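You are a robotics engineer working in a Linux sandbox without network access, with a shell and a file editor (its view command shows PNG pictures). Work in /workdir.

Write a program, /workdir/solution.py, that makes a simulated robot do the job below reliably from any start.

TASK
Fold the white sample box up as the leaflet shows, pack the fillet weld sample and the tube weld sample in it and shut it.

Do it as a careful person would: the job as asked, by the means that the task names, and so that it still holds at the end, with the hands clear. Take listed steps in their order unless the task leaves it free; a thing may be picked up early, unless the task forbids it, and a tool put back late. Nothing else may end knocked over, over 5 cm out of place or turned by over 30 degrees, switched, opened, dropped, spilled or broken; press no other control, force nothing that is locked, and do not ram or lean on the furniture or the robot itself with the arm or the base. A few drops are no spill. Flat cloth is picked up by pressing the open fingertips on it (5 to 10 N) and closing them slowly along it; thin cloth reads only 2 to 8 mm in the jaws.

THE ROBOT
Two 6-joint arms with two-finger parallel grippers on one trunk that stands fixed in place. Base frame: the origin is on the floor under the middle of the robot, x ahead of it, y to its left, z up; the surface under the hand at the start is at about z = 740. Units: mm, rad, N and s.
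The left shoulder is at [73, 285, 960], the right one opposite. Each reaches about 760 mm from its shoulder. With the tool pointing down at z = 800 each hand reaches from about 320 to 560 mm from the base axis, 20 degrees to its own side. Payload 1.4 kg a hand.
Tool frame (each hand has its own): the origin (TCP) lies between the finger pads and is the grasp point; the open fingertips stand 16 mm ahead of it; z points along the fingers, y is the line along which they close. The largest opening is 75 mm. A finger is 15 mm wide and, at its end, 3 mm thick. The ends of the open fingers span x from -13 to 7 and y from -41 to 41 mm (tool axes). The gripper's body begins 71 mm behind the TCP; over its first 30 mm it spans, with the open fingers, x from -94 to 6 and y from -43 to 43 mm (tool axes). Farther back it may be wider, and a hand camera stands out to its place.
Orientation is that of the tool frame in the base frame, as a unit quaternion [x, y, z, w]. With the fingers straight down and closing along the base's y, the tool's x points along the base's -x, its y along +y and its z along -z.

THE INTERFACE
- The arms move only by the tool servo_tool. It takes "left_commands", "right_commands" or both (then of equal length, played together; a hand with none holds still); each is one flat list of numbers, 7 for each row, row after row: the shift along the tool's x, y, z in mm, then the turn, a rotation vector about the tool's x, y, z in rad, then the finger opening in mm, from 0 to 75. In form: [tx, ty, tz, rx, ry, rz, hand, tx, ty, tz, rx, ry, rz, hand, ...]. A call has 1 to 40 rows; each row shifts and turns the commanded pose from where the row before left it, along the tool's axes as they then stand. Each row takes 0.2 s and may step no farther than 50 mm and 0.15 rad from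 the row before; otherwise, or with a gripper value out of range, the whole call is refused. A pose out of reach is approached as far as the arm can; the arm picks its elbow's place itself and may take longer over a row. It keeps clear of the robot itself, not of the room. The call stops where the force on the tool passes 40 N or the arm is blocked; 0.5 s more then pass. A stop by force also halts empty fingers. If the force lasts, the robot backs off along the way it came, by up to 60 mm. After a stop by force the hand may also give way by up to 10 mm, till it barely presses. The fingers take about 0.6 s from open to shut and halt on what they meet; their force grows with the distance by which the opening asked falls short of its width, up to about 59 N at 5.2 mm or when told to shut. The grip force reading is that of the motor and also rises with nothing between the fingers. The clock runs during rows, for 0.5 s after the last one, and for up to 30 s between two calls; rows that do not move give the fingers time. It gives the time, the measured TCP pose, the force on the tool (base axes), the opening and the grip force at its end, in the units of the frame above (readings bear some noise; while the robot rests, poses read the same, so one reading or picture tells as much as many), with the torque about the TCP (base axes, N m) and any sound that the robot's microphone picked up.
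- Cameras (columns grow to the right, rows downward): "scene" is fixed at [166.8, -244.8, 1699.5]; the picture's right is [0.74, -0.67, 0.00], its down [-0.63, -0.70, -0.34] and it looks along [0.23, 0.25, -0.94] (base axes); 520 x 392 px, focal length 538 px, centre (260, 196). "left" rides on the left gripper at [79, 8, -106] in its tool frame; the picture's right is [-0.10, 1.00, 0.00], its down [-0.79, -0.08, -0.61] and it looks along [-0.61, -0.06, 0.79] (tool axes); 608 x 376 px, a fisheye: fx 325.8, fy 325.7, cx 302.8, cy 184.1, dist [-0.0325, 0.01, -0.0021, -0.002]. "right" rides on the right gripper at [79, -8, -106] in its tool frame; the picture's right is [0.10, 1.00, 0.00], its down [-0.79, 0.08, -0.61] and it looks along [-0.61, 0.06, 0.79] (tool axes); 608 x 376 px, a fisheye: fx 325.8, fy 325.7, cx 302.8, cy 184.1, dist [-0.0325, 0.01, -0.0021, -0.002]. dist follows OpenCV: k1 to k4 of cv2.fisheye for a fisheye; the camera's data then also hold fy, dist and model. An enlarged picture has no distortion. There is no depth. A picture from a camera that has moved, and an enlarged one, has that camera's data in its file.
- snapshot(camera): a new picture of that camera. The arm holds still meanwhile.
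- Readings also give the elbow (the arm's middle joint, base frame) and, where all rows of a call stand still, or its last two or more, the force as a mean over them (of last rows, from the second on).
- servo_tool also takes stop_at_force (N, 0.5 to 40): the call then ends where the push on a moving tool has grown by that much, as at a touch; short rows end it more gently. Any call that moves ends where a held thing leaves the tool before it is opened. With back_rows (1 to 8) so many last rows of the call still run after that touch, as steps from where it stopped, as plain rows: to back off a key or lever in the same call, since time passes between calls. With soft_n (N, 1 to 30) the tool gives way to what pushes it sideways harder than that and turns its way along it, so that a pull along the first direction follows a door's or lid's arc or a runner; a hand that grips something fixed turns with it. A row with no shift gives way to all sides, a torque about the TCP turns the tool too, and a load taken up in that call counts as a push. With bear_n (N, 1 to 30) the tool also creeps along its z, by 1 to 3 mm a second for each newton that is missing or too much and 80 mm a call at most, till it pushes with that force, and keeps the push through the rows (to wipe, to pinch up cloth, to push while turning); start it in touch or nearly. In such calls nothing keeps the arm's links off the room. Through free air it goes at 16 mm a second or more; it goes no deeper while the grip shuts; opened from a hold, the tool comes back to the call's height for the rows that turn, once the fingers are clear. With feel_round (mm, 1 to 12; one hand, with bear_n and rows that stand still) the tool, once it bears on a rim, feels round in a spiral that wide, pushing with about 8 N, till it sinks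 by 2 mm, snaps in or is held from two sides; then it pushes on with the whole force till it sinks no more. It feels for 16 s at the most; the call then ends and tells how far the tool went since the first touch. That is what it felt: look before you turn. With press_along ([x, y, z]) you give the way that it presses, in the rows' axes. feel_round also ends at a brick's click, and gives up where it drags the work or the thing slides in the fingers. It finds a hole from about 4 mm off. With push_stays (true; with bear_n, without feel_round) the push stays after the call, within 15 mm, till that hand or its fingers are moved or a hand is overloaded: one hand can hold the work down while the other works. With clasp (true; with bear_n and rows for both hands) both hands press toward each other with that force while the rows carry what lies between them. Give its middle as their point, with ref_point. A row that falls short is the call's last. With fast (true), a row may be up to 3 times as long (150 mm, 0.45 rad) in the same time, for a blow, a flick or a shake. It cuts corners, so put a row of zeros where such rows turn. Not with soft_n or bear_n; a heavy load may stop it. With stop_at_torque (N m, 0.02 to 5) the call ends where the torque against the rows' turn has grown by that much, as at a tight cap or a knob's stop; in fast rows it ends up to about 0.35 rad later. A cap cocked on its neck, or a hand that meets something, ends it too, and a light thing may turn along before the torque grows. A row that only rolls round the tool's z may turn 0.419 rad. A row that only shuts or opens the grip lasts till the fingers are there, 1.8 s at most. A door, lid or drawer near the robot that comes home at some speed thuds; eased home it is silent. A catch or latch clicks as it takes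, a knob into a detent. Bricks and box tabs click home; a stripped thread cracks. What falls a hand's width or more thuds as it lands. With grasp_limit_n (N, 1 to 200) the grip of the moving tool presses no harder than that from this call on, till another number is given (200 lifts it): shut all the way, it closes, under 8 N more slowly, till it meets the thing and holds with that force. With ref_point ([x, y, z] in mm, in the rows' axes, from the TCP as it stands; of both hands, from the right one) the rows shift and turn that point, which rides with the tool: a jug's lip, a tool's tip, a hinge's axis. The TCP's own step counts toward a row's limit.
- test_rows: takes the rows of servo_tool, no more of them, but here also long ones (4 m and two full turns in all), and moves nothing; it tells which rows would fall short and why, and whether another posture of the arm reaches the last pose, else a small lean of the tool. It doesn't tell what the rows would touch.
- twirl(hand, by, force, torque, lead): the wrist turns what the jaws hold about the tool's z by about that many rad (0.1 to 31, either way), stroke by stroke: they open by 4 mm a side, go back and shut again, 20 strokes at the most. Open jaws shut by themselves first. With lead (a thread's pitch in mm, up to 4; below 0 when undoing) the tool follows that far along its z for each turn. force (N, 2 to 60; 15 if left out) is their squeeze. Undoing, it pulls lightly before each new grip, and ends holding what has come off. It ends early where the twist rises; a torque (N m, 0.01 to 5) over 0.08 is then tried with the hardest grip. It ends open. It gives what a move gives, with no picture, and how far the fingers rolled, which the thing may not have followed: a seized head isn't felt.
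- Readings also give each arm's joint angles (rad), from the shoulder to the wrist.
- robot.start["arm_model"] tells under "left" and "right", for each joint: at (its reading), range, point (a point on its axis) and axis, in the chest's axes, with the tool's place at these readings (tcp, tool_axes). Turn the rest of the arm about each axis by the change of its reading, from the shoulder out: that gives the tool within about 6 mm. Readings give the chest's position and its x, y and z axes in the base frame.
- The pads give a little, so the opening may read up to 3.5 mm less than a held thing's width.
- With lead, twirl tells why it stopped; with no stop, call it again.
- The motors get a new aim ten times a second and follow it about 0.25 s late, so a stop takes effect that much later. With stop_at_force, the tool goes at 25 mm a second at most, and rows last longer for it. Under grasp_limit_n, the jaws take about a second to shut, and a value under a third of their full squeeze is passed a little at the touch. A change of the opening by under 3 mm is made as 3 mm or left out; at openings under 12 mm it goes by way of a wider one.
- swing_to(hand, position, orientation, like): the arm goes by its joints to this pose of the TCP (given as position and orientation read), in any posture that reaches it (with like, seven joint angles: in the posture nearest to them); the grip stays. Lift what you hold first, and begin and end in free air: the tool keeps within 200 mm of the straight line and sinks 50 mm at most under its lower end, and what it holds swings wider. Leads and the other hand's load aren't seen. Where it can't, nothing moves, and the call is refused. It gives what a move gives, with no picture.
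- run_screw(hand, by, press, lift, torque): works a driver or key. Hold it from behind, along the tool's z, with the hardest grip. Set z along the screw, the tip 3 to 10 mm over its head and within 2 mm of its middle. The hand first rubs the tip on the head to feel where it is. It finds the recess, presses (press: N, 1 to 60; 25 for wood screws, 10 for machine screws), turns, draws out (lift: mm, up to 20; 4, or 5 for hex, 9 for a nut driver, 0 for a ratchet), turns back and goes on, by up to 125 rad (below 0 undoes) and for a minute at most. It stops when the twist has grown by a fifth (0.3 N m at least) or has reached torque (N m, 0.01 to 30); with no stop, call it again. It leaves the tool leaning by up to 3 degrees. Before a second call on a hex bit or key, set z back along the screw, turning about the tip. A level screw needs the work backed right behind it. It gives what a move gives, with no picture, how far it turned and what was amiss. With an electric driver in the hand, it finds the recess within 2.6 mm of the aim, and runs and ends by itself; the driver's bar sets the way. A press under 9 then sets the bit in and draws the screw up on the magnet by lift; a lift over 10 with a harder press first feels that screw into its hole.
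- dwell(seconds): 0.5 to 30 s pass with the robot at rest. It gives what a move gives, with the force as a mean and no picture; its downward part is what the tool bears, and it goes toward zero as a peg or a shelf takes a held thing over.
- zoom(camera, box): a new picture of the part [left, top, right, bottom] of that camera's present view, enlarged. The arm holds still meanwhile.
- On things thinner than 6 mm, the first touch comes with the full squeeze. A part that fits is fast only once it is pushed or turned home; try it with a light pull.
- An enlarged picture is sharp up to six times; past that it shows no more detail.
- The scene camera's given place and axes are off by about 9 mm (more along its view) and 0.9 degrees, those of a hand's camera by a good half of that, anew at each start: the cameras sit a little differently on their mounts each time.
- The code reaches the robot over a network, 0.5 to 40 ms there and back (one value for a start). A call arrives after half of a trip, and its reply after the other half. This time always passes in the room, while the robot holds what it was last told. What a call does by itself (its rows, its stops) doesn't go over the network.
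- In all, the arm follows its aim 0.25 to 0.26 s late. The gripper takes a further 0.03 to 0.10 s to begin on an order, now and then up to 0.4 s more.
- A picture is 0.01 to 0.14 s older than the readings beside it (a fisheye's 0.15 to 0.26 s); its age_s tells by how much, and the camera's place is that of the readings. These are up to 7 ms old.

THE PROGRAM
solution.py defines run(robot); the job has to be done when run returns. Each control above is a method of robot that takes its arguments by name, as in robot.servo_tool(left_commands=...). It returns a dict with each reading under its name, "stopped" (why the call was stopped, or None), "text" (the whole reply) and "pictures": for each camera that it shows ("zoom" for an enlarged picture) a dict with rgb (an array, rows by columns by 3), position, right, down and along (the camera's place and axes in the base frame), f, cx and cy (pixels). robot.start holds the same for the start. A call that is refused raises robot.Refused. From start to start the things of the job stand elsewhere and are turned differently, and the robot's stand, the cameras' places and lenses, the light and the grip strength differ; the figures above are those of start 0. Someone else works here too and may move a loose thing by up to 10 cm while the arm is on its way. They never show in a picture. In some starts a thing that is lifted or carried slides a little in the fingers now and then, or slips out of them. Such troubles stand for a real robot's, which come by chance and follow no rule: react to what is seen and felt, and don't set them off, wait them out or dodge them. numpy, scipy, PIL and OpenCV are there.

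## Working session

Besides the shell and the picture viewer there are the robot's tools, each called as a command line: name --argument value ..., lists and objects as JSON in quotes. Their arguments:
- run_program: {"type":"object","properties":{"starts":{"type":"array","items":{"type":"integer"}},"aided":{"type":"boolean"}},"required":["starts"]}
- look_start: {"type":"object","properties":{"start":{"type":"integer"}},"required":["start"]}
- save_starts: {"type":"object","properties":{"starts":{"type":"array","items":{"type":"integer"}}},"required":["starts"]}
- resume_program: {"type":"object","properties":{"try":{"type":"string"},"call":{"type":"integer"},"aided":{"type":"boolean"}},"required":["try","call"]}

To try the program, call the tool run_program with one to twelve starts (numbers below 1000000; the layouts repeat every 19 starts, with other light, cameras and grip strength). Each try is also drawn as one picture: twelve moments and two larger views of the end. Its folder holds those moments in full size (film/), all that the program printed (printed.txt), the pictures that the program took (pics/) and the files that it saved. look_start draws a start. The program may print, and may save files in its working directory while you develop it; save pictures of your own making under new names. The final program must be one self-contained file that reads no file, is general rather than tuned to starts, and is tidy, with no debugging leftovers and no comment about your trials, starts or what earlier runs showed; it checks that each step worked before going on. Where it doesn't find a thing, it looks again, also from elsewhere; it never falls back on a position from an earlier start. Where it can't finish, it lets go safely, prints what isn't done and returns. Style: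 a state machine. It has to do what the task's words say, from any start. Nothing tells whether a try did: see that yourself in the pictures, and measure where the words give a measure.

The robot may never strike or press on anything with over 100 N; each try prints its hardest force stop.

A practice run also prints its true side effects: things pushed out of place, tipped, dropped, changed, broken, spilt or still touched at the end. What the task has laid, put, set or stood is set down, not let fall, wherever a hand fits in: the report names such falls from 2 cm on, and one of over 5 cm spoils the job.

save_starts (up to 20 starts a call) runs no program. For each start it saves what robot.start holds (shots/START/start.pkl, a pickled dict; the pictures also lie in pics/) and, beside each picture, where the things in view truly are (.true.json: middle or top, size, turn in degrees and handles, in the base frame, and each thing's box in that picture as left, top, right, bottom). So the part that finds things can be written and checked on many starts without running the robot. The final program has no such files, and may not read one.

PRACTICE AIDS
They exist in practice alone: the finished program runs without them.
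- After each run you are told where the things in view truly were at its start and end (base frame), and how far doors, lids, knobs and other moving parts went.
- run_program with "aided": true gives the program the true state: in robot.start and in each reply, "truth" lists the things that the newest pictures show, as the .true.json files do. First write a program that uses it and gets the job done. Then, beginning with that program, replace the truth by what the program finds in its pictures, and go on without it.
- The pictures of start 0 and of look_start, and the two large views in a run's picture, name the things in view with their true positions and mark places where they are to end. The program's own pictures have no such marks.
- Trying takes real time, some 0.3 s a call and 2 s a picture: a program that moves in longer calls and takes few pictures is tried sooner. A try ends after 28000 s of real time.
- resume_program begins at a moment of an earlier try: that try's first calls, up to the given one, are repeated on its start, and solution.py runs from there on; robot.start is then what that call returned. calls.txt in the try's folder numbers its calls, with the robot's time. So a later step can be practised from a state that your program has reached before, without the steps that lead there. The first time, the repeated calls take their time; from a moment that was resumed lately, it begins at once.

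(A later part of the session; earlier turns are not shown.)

```bash
cd /workdir; cat src/k_task.py src/dev.py exp19.py exp20.py
```

```text
MOST_TRIES = {'survey': 6, 'inspect': 120, 'pack': 10}


class Task:
    """The state machine: each state is a method, and the next one follows from what was last seen."""

    def __init__(self, crew):
        self.crew, self.world, self.rig = crew, crew.world, crew.rig
        self.tries, self.locked = collections.Counter(), False

    def next_state(self):
        world = self.world
        if not world.found:
            return self.survey,
        if world.unclear:
            return self.inspect,
        if not self.locked:
            return self.next_fold()
        if len(world.packed) < len(KINDS):
            return (self.pack,) if world.loose else (self.survey,)
        return self.next_closing()

    def next_fold(self):
        angles = self.world.angles
        for side in SIDES:
            if angles[side.crease] < 65:
                return self.fold_side, side
        for ear in EARS:
            if angles[ear.name] < 42:
                return self.turn_ear, ear
            if angles[ear.name] < 86 - 2 * self.tries[self.squash_ear, ear]:
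                return self.squash_ear, ear
        if angles['front'] < 15:
            return self.fold, FRONT
        for side in SIDES:
            if angles[side.crease] < 83 and self.tries[self.nudge, side] <= self.tries[self.roll_front,]:
                return self.nudge, side
        return self.roll_front,

    def next_closing(self):
        angles = self.world.angles
        turned = angles['back'] + angles['lid']
        if turned > 172:
            return None
        for flap, least in ((WINGS[0], 84), (WINGS[1], 84), (TUCK, 60)):
            if turned < 30 and angles[flap.crease] < least - 2 * self.tries[self.fold, flap]:
                return self.fold, flap
        return (self.raise_lid,) if turned < 5 else (self.shut_lid,)

    def survey(self):
        """Looks the table over with the fixed camera and with both hands, and the box from near by."""
        crew, world = self.crew, self.world
        crew.release()
        if self.tries[self.survey,] > 1 and not world.found:
            world.nudged(60.0, 20.0)
        for hand in HANDS:
            crew.withdraw(hand)
        self.glance('scene')
        for hand in HANDS:
            for T in LOOKOUTS[hand]:
                rows = crew.route(hand, T, 75.0)[1]
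                if rows:
                    crew.follow(hand, rows)
                    self.glance(hand)
            if world.found:
                any(crew.looks(hand, here=False))
            self.glance('scene')
            crew.withdraw(hand)

    def glance(self, camera):
        self.world.look(camera)
        if self.world.found:
            self.world.spot(camera, survey=True)

    def inspect(self):
        self.crew.inspect(self.crew.worker)
        if self.world.loose:
            self.world.spot(self.crew.worker)

    def fold(self, flap):
        start = self.world.angles[flap.crease]
        if math.radians(start) * flap.places[0][1] < 12:
            done = lift(self.crew, flap.lift_job())
        else:
            done = play(self.crew, flap.push_job(start)) or True
        self.world.expect(flap.crease, rest_after(flap.top) if done else start, 30.0)
        if flap is FRONT:
            for crease in ('top', 'inner'):
                self.world.bent(crease, 2.0)
        return done

    def fold_side(self, side):
        if self.fold(side):
            for ear in side.panels[1:]:
                self.world.expect(ear, -25.0, 20.0)

    def nudge(self, side):
        play(self.crew, side.nudge_job(self.world.angles[side.crease]))
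        self.world.bent(side.crease, 4.0)

    def turn_ear(self, ear):
        play(self.crew, ear.turn_job(self.world.angles[ear.wall], self.world.angles[ear.name]))
        self.world.expect(ear.name, 60.0, 30.0)
        self.world.bent(ear.wall, 3.0)

    def squash_ear(self, ear):
        play(self.crew, ear.squash_job(self.world.angles[ear.name]))
        self.world.expect(ear.name, 90.0, 30.0)
        self.world.bent(ear.wall, 3.0)

    def roll_front(self):
        world, angles = self.world, self.world.angles
        self.locked = roll(self.crew, roll_job(angles['front'], angles['top'] + angles['inner']))
        if self.locked:
            for crease, angle in zip(ROLL, (90.0, 88.0, 92.0, 90.0, 90.0)):
                world.expect(crease, angle, 1.0)
            world.fixed |= {*ROLL, 'side+', 'side-'}
        else:
            for crease, angle in zip(ROLL, (52.0, 30.0, 30.0)):
                world.expect(crease, angle, 30.0)
            for crease in ROLL[3:]:
                world.bent(crease, 10.0)
        for side in SIDES:
            world.bent(side.crease, 4.0)

    def pack(self):
        crew, world = self.crew, self.world
        crew.release()
        thing = min(world.loose[:len(KINDS) - len(world.packed)], key=lambda thing: KINDS.index(thing.kind))
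        plan = plan_carry(crew, thing)
        if plan is None:
            raise Trouble(f'no hand can pack the {thing.kind.name}')
        hand, wide = plan.hand, PICK_OPENING
        crew.withdraw(OTHER[hand])
        crew.travel(hand, hovering(thing.T @ plan.pick, SIGHT_HEIGHT), wide)
        there, seen = self.rig.goal[hand], sight(crew, hand, thing)
        if seen and np.linalg.norm(Sample(thing.kind, seen.T).points() - thing.points(), axis=1).max() > 25:
            return
        world.loose = [other for other in world.loose if other.distance(seen or thing) > 1]
        if seen is None:
            return
        if self.rig.goal[hand] is not there:
            crew.travel(hand, hovering(seen.T @ plan.pick, SIGHT_HEIGHT), wide)
        if carry(crew, seen, plan):
            world.packed.append(plan.packed)
            seen = sight(crew, hand, plan.packed.moved(world.box))
            if seen and seen.distance(plan.packed.moved(world.box)) < 40:
                world.packed[-1] = Sample(thing.kind, inv(world.box) @ seen.T)
        else:
            sight(crew, hand, seen)

    def raise_lid(self):
        lift(self.crew, raise_job())
        self.world.expect('back', 0.0, 2.0)
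        self.world.expect('lid', 8.0, 5.0)

    def shut_lid(self):
        world = self.world
        shut(self.crew, close_job(world.angles['back'], world.angles['lid']))
        world.fixed |= set(CREASES) - {'back', 'lid'}
        for crease in ('back', 'lid'):
            world.expect(crease, 90.0, 30.0)

    def step(self, action, *things):
        action(*things)

    def run(self):
        """Goes from state to state; returns what kept it from finishing, or None."""
        mishap = None
        while state := self.next_state():
            self.tries[state] += 1
            if self.tries[state] > MOST_TRIES.get(state[0].__name__, 5):
                return f'{state[0].__name__.replace("_", " ")} failed' + f' ({mishap})' * bool(mishap)
            try:
                self.step(*state)
            except Trouble as trouble:
                mishap = trouble
                self.crew.back_off()
        return None


import pickle, time as _time
_f = open('log.txt', 'w')
np.set_printoptions(precision=1, suppress=True, linewidth=200)
X, Y = np.eye(3)[:2]
def log(*a):
    print(*a, file=_f, flush=True)
def truth(reply):
    return {t['name'].replace('white sample box ', ''): t for t in reply.get('truth', [])}
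TN={'side+':'right side','side-':'left side','back ear+':'right back ear','back ear-':'left back ear','front ear+':'right front ear','front ear-':'left front ear','front':'front wall','top':'wall top','inner':'inner wall','back':'back wall','lid':'lid','wing+':'right lid wing','wing-':'left lid wing','flap':'lid flap'}
SHORT={'side+':'S+','side-':'S-','back ear+':'be+','back ear-':'be-','front ear+':'fe+','front ear-':'fe-','front':'F','top':'T','inner':'I','back':'B','lid':'L','wing+':'w+','wing-':'w-','flap':'fl'}
def true_angles(reply):
    th = truth(reply)
    return {k: th[v]['now'] for k, v in TN.items() if v in th}
_last = {}
def angles(reply, full=False):
    b = truth(reply).get('white sample box', {}); A = true_angles(reply)
    if b: A['box'] = (*b['centre'], b['yaw'], b['tilt'])
    out = ' '.join('%s=%s' % (SHORT.get(k, k), '%.0f' % v if k != 'box' else ','.join('%d' % u for u in v)) for k, v in A.items()
                   if (v != _last.get(k) if k == 'box' else abs(v - (0 if full else _last.get(k, 0))) > 0.9))
    for k, v in A.items():
        if k == 'box' or abs(v - _last.get(k, 0)) > 0.9: _last[k] = v
    return out
def state_of(w):
    d = {k: v for k, v in w.__dict__.items() if k not in ('rig', 'views', 'belief', 'table', 'loose', 'packed')}
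    d.update(belief=dict(w.belief.__dict__), table=dict(w.table.__dict__), loose=[(KINDS.index(s.kind), s.T) for s in w.loose], packed=[(KINDS.index(s.kind), s.T) for s in w.packed])
    return copy.deepcopy(d)
def set_state(w, d):
    d = copy.deepcopy(d); w.belief.__dict__.update(d.pop('belief')); w.table.__dict__.update(d.pop('table', {}))
    for k in ('loose', 'packed'): d[k] = [Sample(KINDS[i], T) for i, T in d[k]]
    w.__dict__.update(d)
def errors(w, reply):
    b = truth(reply).get('white sample box')
    e = {k: w.angles[k] - v for k, v in true_angles(reply).items()}
    return ('err %s' % (w.belief.x[:3] * [1, 1, 57.3] - [*b['centre'][:2], b['yaw']]).round().astype(int) if b else 'box %s' % (w.belief.x[:3] * [1, 1, 57.3]).round()) + ''.join(
        ' %s%+.0f' % (SHORT[k], v) for k, v in e.items() if abs(v) > 2.5 and w.doubt(k) < 2.5) + ''.join(' %s?' % SHORT[k] for k in w.unclear)
_look = World.look
def _l(w, name):
    rig = w.rig; before = state_of(w); before.pop('table'); snap = rig.snap; got = []
    rig.snap = lambda n: got.append(snap(n)) or got[0]
    t = _time.process_time()
    try: ok = _look(w, name)
    finally: del rig.snap
    pickle.dump(dict(cam=name, pic=got[0], at=dict(rig.at), width=dict(rig.width), truth=truth(rig.reply), state=before), open('d%03d_%s.pkl' % (rig.robot.n, name), 'wb'))
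    log('  look', rig.robot.n, name[0], ('%.2f/%d' % (w.belief.share, w.belief.seen.sum()) if ok else 'FAIL'), errors(w, rig.reply), '%.0fs' % (_time.process_time() - t) * (_time.process_time() - t > 3))
    return ok
World.look = _l
_spot = World.spot
def _sp(w, name, survey=False):
    found = _spot(w, name, survey); th = {n: t for n, t in truth(w.rig.reply).items() if 'weld sample' in n}; out = ''
    for s in found:
        n = min(th, key=lambda n: np.linalg.norm(th[n]['centre'][:2] - s.T[:2, 3]), default=None)
        out += ' %s/%s %s %.0f' % (s.kind.name[:3], n[:3], (s.T[:2, 3] - th[n]['centre'][:2]).round().astype(int), (math.degrees(math.atan2(s.T[1, 0], s.T[0, 0])) - th[n]['yaw'] + 90) % 180 - 90) if n else ' %s %s' % (s.kind.name[:3], s.T[:2, 3].round())
    if found: log('  look   spot', out, '| loose', len(w.loose))
    return found
World.spot = _sp
def zoom_at(w, P, half=45):
    c = w.rig.scene_data
    d = np.asarray(P) - c['position']; u = c['cx'] + c['f'] * (d @ c['right']) / (d @ c['along']); v = c['cy'] + c['f'] * (d @ c['down']) / (d @ c['along'])
    half = half * c['f'] / np.linalg.norm(d)
    u = np.clip(u, half, 520 - half); v = np.clip(v, half * .75, 392 - half * .75)
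    return w.rig.zoom('scene', [u - half, v - half * .75, u + half, v + half * .75])
def shot(w, P=(0, 0, 30), half=170):
    zoom_at(w, apply(w.box, P), half)
def sync(w):
    for k, v in true_angles(w.rig.reply).items(): w.expect(k, v, 1.0)
class Rec:
    def __init__(self, robot, n=0):
        self.r, self.n, self.start, self.Refused, self.t = robot, n, robot.start, robot.Refused, 0
    def __getattr__(self, name):
        f = getattr(self.r, name)
        def call(**k):
            out = f(**k); self.n += 1; self.t = out.get('time_s', self.t)
            odd = [l for l in out['text'].split('\n') if not l.startswith(('time_s', 'left_', 'right_', 'chest', 'left joints allow', 'right joints allow', 'truth', 'picture', 'stops so far')) and l.strip()]
            if name not in ('snapshot', 'zoom', 'test_rows') and (out.get('stopped') or odd): log('   !! call', self.n, name, out.get('stopped'), '::', ' | '.join(odd)[:300])
            return out
        return call
def key_of(state):
    return (state[0].__name__,) + tuple(getattr(t, 'name', None) or t.crease for t in state[1:])
def ckpt(task, name=None):
    c, w, rig = task.crew, task.world, task.rig
    d = dict(n=rig.robot.n, rig={k: v for k, v in rig.__dict__.items() if k not in ('robot', 'reply')}, hold=c.hold and vars(c.hold), crew=(c.worker, c.worked), w=state_of(w),
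             views={n: (dict(vars(v.cam)), v.read) for n, v in w.views.items()}, task={k: v for k, v in vars(task).items() if k not in ('crew', 'world', 'rig', 'tries')}, tries={key_of(k): v for k, v in task.tries.items()})
    pickle.dump(d, open('ck_%s.pkl' % (name or rig.robot.n), 'wb'))
def restore(robot, path):
    """path: 'run_start/call', e.g. '070_start3/120'"""
    import glob
    run, name = path.split('/')
    d = pickle.load(open(glob.glob('/workdir/runs/%s*/ck_%s.pkl' % (run, name))[0], 'rb'))
    rig = Rig.__new__(Rig); rig.__dict__.update(d['rig']); rig.robot = Rec(robot, d['n']); rig.reply = robot.start
    w = World(rig); set_state(w, d['w']); c = Crew(w); c.worker, c.worked = d['crew']; task = Task(c); vars(task).update(d['task'])
    for n, (cam, read) in d['views'].items():
        k = Camera.__new__(Camera); vars(k).update(cam); w.views[n] = View(n, k, read)
    things = {getattr(t, 'name', None) or t.crease: t for t in EARS + SIDES + WINGS + [FRONT, TUCK]}
    for k, v in d['tries'].items():
        if hasattr(task, k[0]): task.tries[(getattr(task, k[0]),) + tuple(things[n] for n in k[1:])] = v
    if d['hold']: c.hold = Hold(None, None, -23.0 * UP, 0.0); c.hold.__dict__.update(d['hold'])
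    return task, c, w, rig
def begin(robot):
    rig = Rig(Rec(robot)); rig.scene_data = {k: v for k, v in robot.start['pictures']['scene'].items() if k != 'rgb'}; w = World(rig); c = Crew(w)
    return Task(c), c, w, rig
def tip(w, h, tag='', finger=0):
    rig = w.rig; R = w.box[:3, :3]
    log(tag, h[0], 'tip', apply(inv(w.box) @ w.tool(h), TIP + [0, finger * rig.width[h] / 2, -.5]), 'w %.0f' % rig.width[h], 'miss', (rig.miss(h) @ R).round().astype(int), 'felt', (rig.felt(h) @ R).round().astype(int), '|', angles(rig.reply))
def tell(c, s):
    T = s.ways[2].T; h = c.hold
    return '%s z%s x%s ' % (s.hand[0], (T[:3, 2] * 10).round().astype(int), (T[:3, 0] * 10).round().astype(int)) + ('hold %s z%s' % (apply(h.T, TIP)[:2].round().astype(int), (h.T[:3, 2] * 10).round().astype(int)) if h else '')
def guard(f):
    def run(robot):
        try: f(robot)
        except Exception:
            import traceback; log(traceback.format_exc()[-700:])
    return run
def wrap_method(cls, name, before=None, after=None):
    f = getattr(cls, name)
    def g(self, *a, **k):
        if before: before(self, *a)
        r = f(self, *a, **k)
        if after: after(self, r, *a)
        return r
    setattr(cls, name, g)
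VERBOSE, LOUD = [False], set()
wrap_method(Crew, 'drag', lambda c, p: log(' DRAG', p * [1, 1, 57.3]), lambda c, r, p: log('  ->', angles(c.rig.reply)))
wrap_method(Crew, 'shunt', lambda c, p: log(' SHUNT', p * [1, 1, 57.3]), lambda c, r, p: log('  ->', angles(c.rig.reply)))
wrap_method(Crew, 'perform', None, lambda c, r, h, ways: VERBOSE[0] and tip(c.world, h, '   .'))
wrap_method(Crew, 'together', None, lambda c, r, ways: VERBOSE[0] and [tip(c.world, h, '   &') for h in ways])
_prepare = Crew.prepare
def _pr(self, job):
    v, VERBOSE[0] = VERBOSE[0], False
    s = _prepare(self, job); log(' job', self.rig.robot.n, tell(self, s), 'margin %d' % job.margin * (job.margin > 0)); VERBOSE[0] = v
    return s
Crew.prepare = _pr
def _step(self, action, *things):
    name = action.__name__
    if name != 'inspect':
        ckpt(self); log('STATE', self.rig.robot.n, 't%d cpu%d' % (self.rig.robot.t, _time.process_time()), *key_of((action, *things)))
    VERBOSE[0] = name in LOUD or 'all' in LOUD
    try: action(*things)
    except Trouble as t:
        log(' TROUBLE', self.rig.robot.n, t); raise
    finally: VERBOSE[0] = False
    if name == 'inspect':
        w = self.world
        log('  =', angles(self.rig.reply) if 'truth' in self.rig.reply else '', '| est', ' '.join('%s=%.0f' % (SHORT[k], v) for k, v in w.angles.items() if abs(v - _est.get(k, 0)) > 2)); _est.update(w.angles)
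_est = {}
Task.step = _step


def run(robot):
    task, c, w, rig = begin(robot)
    why = task.run()
    ckpt(task, 'end')
    log('END t%d cpu%d' % (rig.robot.t, _time.process_time()), why, angles(rig.reply, True))


def press_job(self, start, radius=49.0):
    strokes = []
    for (hand, R, finger, cost), along in itertools.product(grips(self.out, ((8, 0.0), (18, 0.5)), both_ways((14, 0.5))), (0, 25, -25)):
        def way(angle, r, above=0.0, push=NO_PUSH, pace=8.0):
            return Way(finger_at(self.place(along, angle, r, above - CARD / 2), R), 0.0, push, pace)
        near = [way(start, 95, -16), way(start, 44, -16, pace=12)]
        over = [way(a, np.interp(a, (90, 135), (44, radius)), -2, self.turned(a, 0, 4.5)) for a in (start, 100, 118, 133)]
        press = [way(a, radius, -1, self.turned(170, 0, f), 4) for a, f in ((145, 10), (152, 15), (158, 20), (163, 24), (167, 28), (170, 32))]
        back = [way(a, 46, -2, self.turned(a, 0, f), 10) for a, f in ((160, 4), (140, 2), (115, 1), (95, 0))] + [way(84, 46, -12), way(84, 100, -12, pace=14)]
        strokes.append(Stroke(hand, cost + abs(along) / 50, near, over, press, back))
    return self.job(strokes)

def run(robot):
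    task, c, w, rig = restore(robot, '070_start2/126')
    for side in SIDES:
        s = c.prepare(press_job(side, w.angles[side.crease]))
        VERBOSE[0] = True
        near, over, press, back = s.phases
        c.perform(s.hand, near + over)
        for way in press:
            try: c.perform(s.hand, [way], rest=2)
            except Trouble as t: log(t); break
            log('     force', rig.force[s.hand].round(), 'asked', way.push.round())
        shot(w, half=130)
        c.perform(s.hand, back)
        VERBOSE[0] = False
        for n in side.panels: w.expect(n, w.angles[n], 20)
        task.step(task.inspect)
    ckpt(task)
```

```bash
cd /workdir; cat src/e_world.py src/i_pack.py
```

```text
# The filter's state: the box, its creases, the scene camera's error and, for each arm, its errors.
BOX, ANGLES, SCENE = slice(0, 3), slice(3, 17), slice(17, 23)
ARM = {'left': 23, 'right': 51}
OFFSET, SAG, FOOT, MOUNT, PLAY = 0, 6, 10, 16, 22
ARM_SIGMA = np.array([0.02, 0.02, 0.02, 0.04, 0.03, 0.03] + [0.002, 0.002, 0.015, 0.01] + [4.0] * 3 + [0.012] * 3
                     + [3.5] * 3 + [0.006] * 3 + [0.0035, 0.003, 0.003, 0.009, 0.006, 0.006])
SCENE_SIGMA = np.array([8.0, 8.0, 12.0, 0.012, 0.012, 0.012])
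TABLE_MIDDLE = np.array([420.0, 40.0])
TIP_CORNER = np.array([6.0, 38.8, 16.0])
SHOVE = (40.0, 15.0)  # mm, degrees
SOUGHT_TOGETHER = [[(crease,)] for crease in CREASES[:6]] + [[('front',), ('top', 'inner')], [('back',), ('lid',)]] + [[(crease,)] for crease in CREASES[-3:]]
SETTLE = (24, 16, 10, 7, 5, 3, 3)


def skew(v):
    return np.array([[0, -v[2], v[1]], [v[2], 0, -v[0]], [-v[1], v[0], 0]])


def joint_slip(hand, q, x, play):
    """How far the joints truly stand from their readings, and the weight's torque on the four that it bends."""
    e = x[ARM[hand]:ARM[hand] + len(ARM_SIGMA)]
    T, points, axes = arm_at(hand, q)
    p = np.moveaxis(points, -2, 0)
    masses = (((p[1] + p[2]) / 2, 1.4, 1), ((p[2] + p[3]) / 2, 1.0, 2), (p[4], 0.6, 3), (p[4] + 66 * T[..., :3, 2], 0.8, 5))
    load = np.stack([sum(-9.81e-3 * m * dot(cross(c - p[j], UP), axes[..., j, :]) for c, m, last in masses if last >= j)
                     for j in range(1, 5)], -1)
    slip = e[OFFSET:SAG] + play * e[PLAY:] + 0 * q
    slip[..., 1:5] += e[SAG:FOOT] * load
    return slip, load


def foot_error(hand, x):
    e = x[ARM[hand] + FOOT:ARM[hand] + MOUNT]
    return pose(p=e[:3]) @ turned_about(ROOT * [1, SIDE[hand], 1], e[3:])


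def arm_truth(hand, read, x, play=1.0):
    """The true tool pose for a read one, and how a point riding on the tool moves with the arm's errors."""
    q = joints_for(hand, read)[0]
    slip, load = joint_slip(hand, q, x, play)
    points, axes = arm_at(hand, q)[1:]

    def jacobian(at):
        J = np.zeros((6, len(ARM_SIGMA)))
        J[:, OFFSET:SAG] = np.vstack([cross(axes, at - points).T, axes.T])
        J[:, SAG:FOOT] = J[:, 1:5] * load
        J[:, FOOT:MOUNT] = np.eye(6)
        J[:3, FOOT + 3:MOUNT] = -skew(at - points[0])
        J[:, PLAY:] = J[:, OFFSET:SAG] * play
        return J

    return foot_error(hand, x) @ arm_at(hand, q + slip)[0], jacobian


class Belief:
    """A mean and a covariance, with how well they explained the last pictures."""

    def __init__(self, x, P):
        self.x, self.P = x.copy(), P.copy()
        self.seen, self.matched = np.zeros(len(NAMES)), np.zeros(len(NAMES))
        self.share, self.score, self.moved = 0.0, 0.0, False

    def loosen(self, index, sigma, value=None):
        """Adds doubt to one entry; with a value, starts it afresh."""
        if value is not None:
            self.x[index] = value
            self.P[index, :] = self.P[:, index] = 0
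        self.P[index, index] += sigma ** 2

    def nudge(self, mm, degrees):
        """The box may have moved by about this much."""
        for index, sigma in enumerate((mm, mm, math.radians(degrees))):
            self.loosen(index, sigma)


class World:
    """What is known of the box and of the robot's own errors, kept up from pictures."""

    def __init__(self, rig):
        self.rig = rig
        sigma = np.concatenate([[200.0, 200.0, 1.0], np.full(14, 0.3), SCENE_SIGMA, ARM_SIGMA, ARM_SIGMA])
        self.belief = Belief(np.zeros(len(sigma)), np.diag(sigma ** 2))
        self.belief.x[:2] = TABLE_MIDDLE
        self.mount = {h: pose(aim([-0.6095, -0.0598 * SIDE[h], 0.7906], [-0.787, -0.0767 * SIDE[h], -0.6124]),
                              [79.4, 7.8 * SIDE[h], -106.3]) for h in HANDS}
        self.last_look = {h: rig.at[h].copy() for h in HANDS}
        self.table, self.views, self.fixed, self.tips_seen, self.found = Table(), {}, set(), set(), False
        self.loose, self.packed = [], []  # Samples, in the base frame and in the box frame.

    @property
    def box(self):
        return box_pose(self.belief.x)

    @property
    def angles(self):
        return dict(zip(CREASES, self.belief.x[ANGLES]))

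    @property
    def unclear(self):
        return [crease for crease in CREASES if self.doubt(crease) > 2.5]

    @property
    def clutter(self):
        return np.vstack([self.table.obstacles] + [thing.points() for thing in self.loose])

    def in_box(self, thing):
        return np.abs(apply(inv(self.box), thing.T[:3, 3])[:2]).max() < 70

    def doubt(self, crease):
        return math.sqrt(self.belief.P.diagonal()[3 + CREASES.index(crease)])

    def expect(self, crease, value, sigma):
        self.belief.loosen(3 + CREASES.index(crease), sigma, value)

    def bent(self, crease, sigma):
        self.belief.loosen(3 + CREASES.index(crease), sigma)

    def nudged(self, mm, degrees):
        self.belief.nudge(mm, degrees)

    def free_for(self, places):
        """Whether the box can slide to these places without leaving the table or meeting anything."""
        home, frames = self.belief.x[BOX], panel_poses(self.angles)
        outline = np.vstack([apply(frames[NAMES[k]], [*p, 0.0]) for k, p in zip(EDGE_PANEL[::4], EDGE_PLACE[::4])])
        way = home + np.linspace(0, 1, 5)[:, None, None] * (places - home)
        turned = (outline[:, 0] + 1j * outline[:, 1]) * np.exp(1j * way[..., 2:])
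        points = way[..., None, :2] + np.stack([turned.real, turned.imag], -1)
        gap, depth = self.table.room(points, np.vstack([np.zeros((0, 3))] + [thing.points() for thing in self.loose]))
        gap, depth = gap.min(-1), depth[..., EDGE_PANEL[::4] == 0].min(-1)
        return (gap.min(0) >= np.minimum(gap[0], 25)) & (depth.min(0) >= np.minimum(depth[0], 20))

    def kept_play(self, hand, read):
        step = inv(self.last_look[hand]) @ read
        return 0.8 * math.exp(-np.linalg.norm(step[:3, 3]) / 150 - np.linalg.norm(rotvec(step[:3, :3])) / 0.6)

    def tool(self, hand, read=None):
        read = self.rig.at[hand] if read is None else read
        return arm_truth(hand, read, self.belief.x, self.kept_play(hand, read))[0]

    def joints(self, hand, T, play=0.0):
        """The joint readings at which the tool truly stands at T, and the arm's stretch left."""
        true, stretch = joints_for(hand, inv(foot_error(hand, self.belief.x)) @ T)
        q = true - joint_slip(hand, true, self.belief.x, play)[0]
        return true - joint_slip(hand, q, self.belief.x, play)[0], stretch

    def reading_for(self, hand, T):
        """The pose that the readings show when the tool truly stands at T."""
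        rough = arm_at(hand, self.joints(hand, T)[0])[0]
        return arm_at(hand, self.joints(hand, T, self.kept_play(hand, rough))[0])[0]

    def camera(self, view, x):
        """The true place of a view's camera, and its twist by the state."""
        J = np.zeros((6, len(x)))
        if view.read is None:
            J[:, SCENE] = np.eye(6)
            e, T = x[SCENE], view.cam.T
            return pose(rot(e[3:]) @ T[:3, :3], T[:3, 3] + e[:3]), J
        first = ARM[view.name]
        tool, jacobian = arm_truth(view.name, view.read, x)
        C = tool @ self.true_mount(view.name, x)
        J[:, first:first + len(ARM_SIGMA)] = jacobian(C[:3, 3])
        J[:3, first + MOUNT:first + MOUNT + 3] = J[3:, first + MOUNT + 3:first + PLAY] = tool[:3, :3]
        return C, J

    def true_mount(self, hand, x):
        e, M = x[ARM[hand] + MOUNT:ARM[hand] + PLAY], self.mount[hand]
        return pose(rot(e[3:]) @ M[:3, :3], M[:3, 3] + e[:3])

    def view(self, name, picture):
        """Prepares a picture: notes the hand's pose and blanks out what the robot hides."""
        cam, b = Camera(picture), self.belief
        view = View(name, cam, None if name == 'scene' else cam.T @ inv(self.mount[name]))
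        if view.read is not None:
            if name not in self.tips_seen and self.rig.width[name] > 70 and self.see_fingertips(name, cam):
                self.tips_seen.add(name)
            kept = self.kept_play(name, view.read)
            part = slice(ARM[name] + PLAY, ARM[name] + len(ARM_SIGMA))
            b.x[part] *= kept
            b.P[part, :] *= kept
            b.P[:, part] *= kept
            b.P[part, part] += (1 - kept ** 2) * np.diag(ARM_SIGMA[PLAY:] ** 2)
            self.last_look[name] = view.read
        self.blank_out(view)
        self.views[name] = view
        return view

    def blank_out(self, view):
        x = self.belief.x
        back = inv(self.camera(view, x)[0])
        hulls = [apply(back, p) for p in trunk_hulls()]
        for h in HANDS:
            if h == view.name:
                hulls += [apply(inv(self.true_mount(h, x)), p) for p in gripper_hulls(self.rig.width[h])]
            else:
                hulls += [apply(back, p) for p in arm_hulls(h, self.tool(h), self.rig.width[h])]
        view.usable = np.pad(~hull_mask(view.cam, hulls, 4)[3:-3, 3:-3], 3).astype(np.float32)

    def edges(self, view, x):
        """The edges in a view for a state, and how they shift with it."""
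        C, twist = self.camera(view, x)
        edges = Edges(view, C, x[:17])
        J = edges.by_camera() @ twist
        J[:, :17] += edges.by_box()
        return edges, J

    def fit(self, views, prior, start=None, reaches=SETTLE, without=()):
        """The belief after laying the model's edges on those in the views; panels that some creases move may be left out."""
        x = (prior.x if start is None else start).copy()
        root = np.linalg.cholesky(prior.P + 1e-12 * np.eye(len(x)))
        counted = ~MOVED[[CREASES.index(name) for name in without]].any(0)
        for reach in reaches:
            rows = []
            for view in views:
                edges, J = self.edges(view, x)
                shift, strength = edges.nearest(reach)
                rows.append((J @ root, shift, strength * edges.weight * counted[edges.panel]))
            J, shift, weight = (np.concatenate(part) for part in zip(*rows))
            pull, step = np.linalg.solve(root, prior.x - x), np.zeros(len(x))
            for width in (0.6 * reach, 0.4 * reach, 0.25 * reach):
                w = weight / (1 + ((shift - J @ step) / max(width, 1.5)) ** 2) ** 2 / (2.0 + 0.3 * reach * reach)
                information = np.eye(len(x)) + (J.T * w) @ J
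                step = np.linalg.solve(information, pull + J.T @ (w * shift))
            x += root @ step
        result = Belief(x, root @ np.linalg.solve(information, root.T))
        result.P = (result.P + result.P.T) / 2
        for view in views:
            edges = Edges(view, self.camera(view, x)[0], x[:17])
            result.seen += np.bincount(edges.panel, edges.weight, len(NAMES)) * counted
            result.matched += np.bincount(edges.panel, edges.hits(1.5), len(NAMES)) * counted
        result.share = result.matched.sum() / max(result.seen.sum(), 1.0)
        result.score = result.matched.sum() - 0.4 * result.seen.sum() - 0.5 * np.sum(np.linalg.solve(root, x - prior.x) ** 2)
        return result

    def locate(self, view, without):
        """Fits the box where it should be; if that fails, seeks it farther off, as far as it may have gone."""
        prior = self.belief
        best = self.fit([view], prior, without=without)
        spread = math.sqrt(prior.P[0, 0])
        if (best.share < 0.7 and best.seen.sum() > 25) or spread > 15:
            moved = Belief(prior.x, prior.P)
            moved.nudge(*SHOVE)
            faces = [apply(T, np.pad(outline, ((0, 0), (0, 1)))) for outline, T in zip(OUTLINES, panel_poses(self.angles).values())]
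            turns = prior.x[2] + np.radians(np.arange(-180, 180, 5) if prior.P[2, 2] > 0.3 else np.arange(-32, 33, 4))
            card = np.clip((view.pale - 0.2) / 0.08, -1, 1) * ((view.light > -0.9) | view.wood)
            for _, *place in best_places(view, self.camera(view, prior.x)[0], card, faces, prior.x[:2], 110 + 2 * spread, turns, 5.0, 25)[:4]:
                for belief, penalty in ((prior, 0), (moved, 10)):
                    other = self.fit([view], belief, np.concatenate([place, prior.x[3:]]), without=without)
                    other.score, other.moved = other.score - penalty, belief is moved
                    best = max(best, other, key=lambda b: b.score)
        return best

    def scan(self, view, x, axes, without):
        """The angles, one for each axis of creases, at which the box best fits a view; None if none stand out."""
        C, state = self.camera(view, x)[0], x[:17].copy()
        tied = [[3 + CREASES.index(name) for name in axis] for axis in axes]
        counted = ~MOVED[[CREASES.index(name) for name in without]].any(0)
        spans = [(-60, 130) if 'ear' in axis[0] else (0, 95 if axis[0] in ('top', 'back', 'lid') else 110) for axis in axes]
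        grid = np.array(list(itertools.product(*(np.arange(*span, 2.2 * len(axes)) for span in spans))))
        doubts = np.maximum([self.doubt(axis[0]) for axis in axes], 6)
        scores = -np.minimum((((grid - [x[k[0]] for k in tied]) / doubts) ** 2).sum(1) / 2, 5)
        for n, angles in enumerate(grid):
            for k, angle in zip(tied, angles):
                state[k] = angle
            edges = Edges(view, C, state)
            scores[n] += (edges.hits(1 + 1.5 * len(axes)) - 0.35 * edges.weight) @ counted[edges.panel]
        best = grid[scores.argmax()]
        return best if scores.max() > scores[np.abs(grid - best).max(1) > 14].max() + 3.5 else None

    def look(self, name):
        """Takes a picture and learns from it of the box and its creases; True if it showed the box."""
        view = self.view(name, self.rig.snap(name))
        unknown = [crease for crease in CREASES if self.doubt(crease) > 8]
        seen = self.locate(view, unknown)
        if seen.share < 0.35 and seen.seen.sum() > 25:
            return False
        misfits = {crease for k, crease in enumerate(CREASES, 1) if seen.seen[k] > 12 and seen.matched[k] < 0.3 * seen.seen[k]} - self.fixed
        prior = Belief(self.belief.x, self.belief.P)
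        for group in SOUGHT_TOGETHER:
            axes = [axis for axis in group if axis[0] in unknown or misfits & set(sum(group, ()))]
            rest = [crease for crease in unknown if crease not in sum(axes, ())]
            if axes and not any(moved_by(crease, axes[0][0]) for crease in rest):
                angles = self.scan(view, seen.x, axes, rest)
                for axis, angle in zip(axes, () if angles is None else angles):
                    for k in (3 + CREASES.index(crease) for crease in axis):
                        prior.loosen(k, 4.0, angle)
                        seen.x[k], unknown = angle, rest
        if seen.moved:
            prior.nudge(*SHOVE)
        seen = self.fit([view], prior, seen.x, SETTLE[2:], unknown)
        fits = seen.share > 0.45 and seen.matched.sum() > (20 if prior.P[0, 0] < 15 ** 2 else 60)
        if fits:
            self.belief, self.found = seen, True
        return fits

    def clarity(self, hand, T, creases):
        """How well a hand's camera would show the box and these creases from a true pose."""
        view, x = copy.copy(self.views[hand]), self.belief.x
        view.read = self.reading_for(hand, T)
        self.blank_out(view)
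        edges = Edges(view, self.camera(view, x)[0], x[:17])
        shifts = np.abs(edges.by_box()[:, [3 + CREASES.index(crease) for crease in creases]])
        return np.log(1 + edges.weight @ shifts).sum() / max(len(creases), 1) + math.log(1 + min(edges.weight.sum(), 150))

    def spot(self, name, survey=False):
        """The samples in a camera's last picture; the list of loose ones is brought up to date. A survey also maps the table."""
        view = self.views[name]
        C = self.camera(view, self.belief.x)[0]
        card = Edges(view, C, self.belief.x[:17]).card
        steel = steel_evidence(view, card)
        found = spot_samples(view, C, card, steel)
        loose = [new for new in found if all(old.moved(self.box).distance(new) > 40 for old in self.packed)]
        for old in self.loose:
            uv = view.cam.pixels(apply(inv(C), old.points()))
            gone = sample(view.usable * view.wood, uv).min() > 0.99
            if not gone and all(old.distance(new) > 40 or (survey and new.score < old.score - 0.05) for new in found):
                loose = [new for new in loose if old.distance(new) > 40] + [old]
        self.loose = sorted(loose, key=lambda thing: -thing.score)
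        if survey:
            self.table.carve(view, C, card, self.loose)
        return found

    def see_fingertips(self, hand, cam):
        """Finds how the hand's camera sits from where the open fingertips show; True if both did."""
        b = self.belief
        corners = np.array([TIP_CORNER * [1, s, 1] + [0, s * (self.rig.width[hand] - 75) / 2, 0] for s in (1, -1)])

        def shown(x):
            return cam.pixels(apply(inv(self.true_mount(hand, x)), corners))

        found = [fingertip(cam.rgb, uv) for uv in shown(b.x)]
        if any(tip is None for tip in found):
            return False
        J = np.zeros((4, len(b.x)))
        for k in range(ARM[hand] + MOUNT, ARM[hand] + PLAY):
            step = 1e-3 * np.eye(len(b.x))[k]
            J[:, k] = (shown(b.x + step) - shown(b.x)).ravel() / 1e-3
        miss = (np.array(found) - shown(b.x)).ravel()
        S = J @ b.P @ J.T + 0.6 ** 2 * np.eye(4)
        if miss @ np.linalg.solve(S, miss) > 25:
            return False
        gain = b.P @ J.T @ np.linalg.inv(S)
        b.x += gain @ miss
        b.P -= gain @ S @ gain.T
        return True


def fingertip(rgb, near, reach=30):
    """The point of the dark finger that rises into the window round near, or None."""
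    left, top = int(near[0]) - reach, int(near[1]) - reach
    zoom = 4
    grey = cv2.resize(rgb[top:top + 2 * reach + 20, left:left + 2 * reach, 0].astype(np.float32), None,
                      fx=zoom, fy=zoom, interpolation=cv2.INTER_CUBIC)
    dark, light = np.percentile(grey[-20 * zoom:], 15), np.median(grey[:reach * zoom])
    if light < 1.6 * dark + 15:
        return None
    count, labels, stats, _ = cv2.connectedComponentsWithStats((grey < (dark + light) / 2).astype(np.uint8))
    rising = [k for k in range(1, count) if stats[k, 1] + stats[k, 3] == len(grey) and stats[k, 1] > 2 * zoom]
    if not rising:
        return None
    k = max(rising, key=lambda k: stats[k, 4])
    row = stats[k, 1]
    widths = [np.sum(labels[min(row + d * zoom, len(grey) - 1)] == k) / zoom for d in (2, 12)]
    if not (3 < widths[0] < 12 and 9 < widths[1] < 24):
        return None
    column = np.flatnonzero(labels[row + zoom] == k).mean()
    return np.array([left + (column + 0.5) / zoom - 0.5, top + row / zoom - 0.5])


# Places (x, y, turn) in the box; the first two go together, and so do the last two.
BERTHS = [(0, -32, 0), (0, 40, 0), (-34, 8, 90), (34, 8, 90)]
CARRY_HEIGHT, SIGHT_HEIGHT, PICK_OPENING = 95.0, 85.0, 50.0


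def grip(kind, finger, slant, lean=0.0, skew=0.0):
    """The tool's pose in a sample's frame, with the fingers' lowest corner just clear of what is under them."""
    R = about(UP, skew) @ about(LENGTHWISE, lean) @ about(CROSSWISE, slant) @ aim(-UP, finger * CROSSWISE)
    T = finger_at(np.zeros(3), R)
    ends = np.vstack([(FINGER_END + [0, kind.thickness / 2 + 6, 0]) * [1, s, 1] for s in (1, -1)])
    return pose(p=(kind.clearance - apply(T, ends)[:, 2].min()) * UP) @ T


def about_end(kind, tilt, lean):
    """A sample tipped along and across its length, resting on its lowest edge."""
    rise = kind.size[:2] / 2 @ np.abs(np.sin(np.radians([tilt, lean])))
    return pose(about(CROSSWISE, tilt) @ about(LENGTHWISE, lean), rise * UP)


class Carry:
    """A way to pack a sample: the hand, its grip in the sample's frame, its pose in the box frame, and where the sample then lies."""

    def __init__(self, hand, pick, place, packed):
        self.hand, self.pick, self.place, self.packed = hand, pick, place, packed


def plan_carry(crew, thing):
    """The easiest way to take a sample to a free berth; None if there is none."""
    world, card, kind = crew.world, crew.card(), thing.kind
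    others = [other.moved(world.box) for other in world.packed] + [other for other in world.loose if other is not thing]
    others = np.vstack([world.table.obstacles] + [other.points() for other in others])
    berths = [Sample(kind, on_table(x, y, turn + flip, CARD)) for x, y, turn in BERTHS for flip in (0, 180)]
    berths = [b for b in berths if np.linalg.norm(b.moved(world.box).points()[:, None, :2] - others[:, :2], axis=-1).min(initial=99) > 14]
    grips = list(itertools.product((1, -1), range(-40, 41, 10)))
    turns = list(itertools.product((0, 12, -12, 24, -24), (0, 14, -14, 28, -28)))
    picks = np.array([[grip(kind, *one, *turn) for turn in turns] for one in grips])
    pick_cost = np.array([[(slant / 20) ** 2 + (lean / 8) ** 2 + (skew / 10) ** 2 for lean, skew in turns] for _, slant in grips])
    ends = list(itertools.product(berths, (0, 10, -10), (0, 10, -10)))
    sets = np.array([[berth.T @ about_end(kind, tilt, lean) @ grip(kind, *one) for berth, tilt, lean in ends] for one in grips])
    set_cost = np.array([(tilt / 5) ** 2 + (lean / 5) ** 2 for _, tilt, lean in ends])

    def room(hand, T, opening, height):
        flat = T.reshape(-1, 4, 4)
        stops = [Poses(world, hand, hovering(flat, h), opening, NO_PUSH) for h in (0, height)]
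        gaps = [np.minimum.reduce([p.room, p.gap_to(card, 6), p.gap_to(others, 8)]) for p in stops]
        return np.minimum(*gaps).reshape(T.shape[:2])

    best = (np.inf, None)
    for hand in HANDS if berths else ():
        taking = pick_cost + tightness(room(hand, thing.T @ picks, PICK_OPENING, SIGHT_HEIGHT))
        if np.isfinite(taking).any():
            setting = set_cost + tightness(room(hand, world.box @ sets, kind.thickness + 14, CARRY_HEIGHT))
            total = taking.min(1) + setting.min(1)
            g = total.argmin()
            if total[g] < best[0]:
                k = setting[g].argmin()
                best = (total[g], Carry(hand, picks[g, taking[g].argmin()], sets[g, k], ends[k][0]))
    return best[1]


def sight(crew, hand, thing):
    """The sample as a hand's camera now finds it, turned the same way round; None if it is nowhere near."""
    for _ in crew.looks(hand, thing.T[:3, 3]):
        found = [new for new in crew.world.spot(hand) if new.distance(thing) < 130 and new.score > 0.7]
        if found:
            new = min(found, key=thing.distance)
            new.T = new.T @ on_table(0, 0, 180 * (new.T[:3, 0] @ thing.T[:3, 0] < 0))
            return new
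    return None


def carry(crew, thing, plan):
    """Grips a sample and sets it down in the box; True if it was still held when it got there."""
    world, rig, hand, wide, T = crew.world, crew.rig, plan.hand, PICK_OPENING, thing.T @ plan.pick

    def go(*ways, **options):
        return rig.move(hand, *[Way(world.reading_for(hand, w.T), w.opening, w.push, w.pace) for w in ways], **options)

    def holding():
        return 1.0 < rig.width[hand] < 42

    def set_down(T):
        go(Way(hovering(T, 10), 0.0, UP, 14), Way(T, 0.0, -2 * UP, 3), rest=2)
        held, loose = holding(), rig.width[hand] + 15
        go(Way(T, loose, pace=4), Way(T, loose), Way(hovering(T, CARRY_HEIGHT), loose, pace=14))
        return held

    go(Way(hovering(T, 22), wide, pace=16))
    rig.settle(hand)
    go(Way(T, wide, pace=6))
    go(Way(T, 0.0, pace=6), rest=4)
    if not holding():
        go(Way(T, wide, pace=8), Way(hovering(T, SIGHT_HEIGHT), wide, pace=16))
        return False
    go(Way(hovering(T, 10), 0.0, UP, 6), Way(hovering(T, SIGHT_HEIGHT), 0.0, UP, 16))
    try:
        crew.travel(hand, world.box @ hovering(plan.place, CARRY_HEIGHT), 0.0)
    except Trouble:
        if holding():
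            crew.travel(hand, hovering(T, SIGHT_HEIGHT), 0.0)
            set_down(T)
        return False
    world.look(hand)
    return holding() and set_down(world.box @ plan.place)
```

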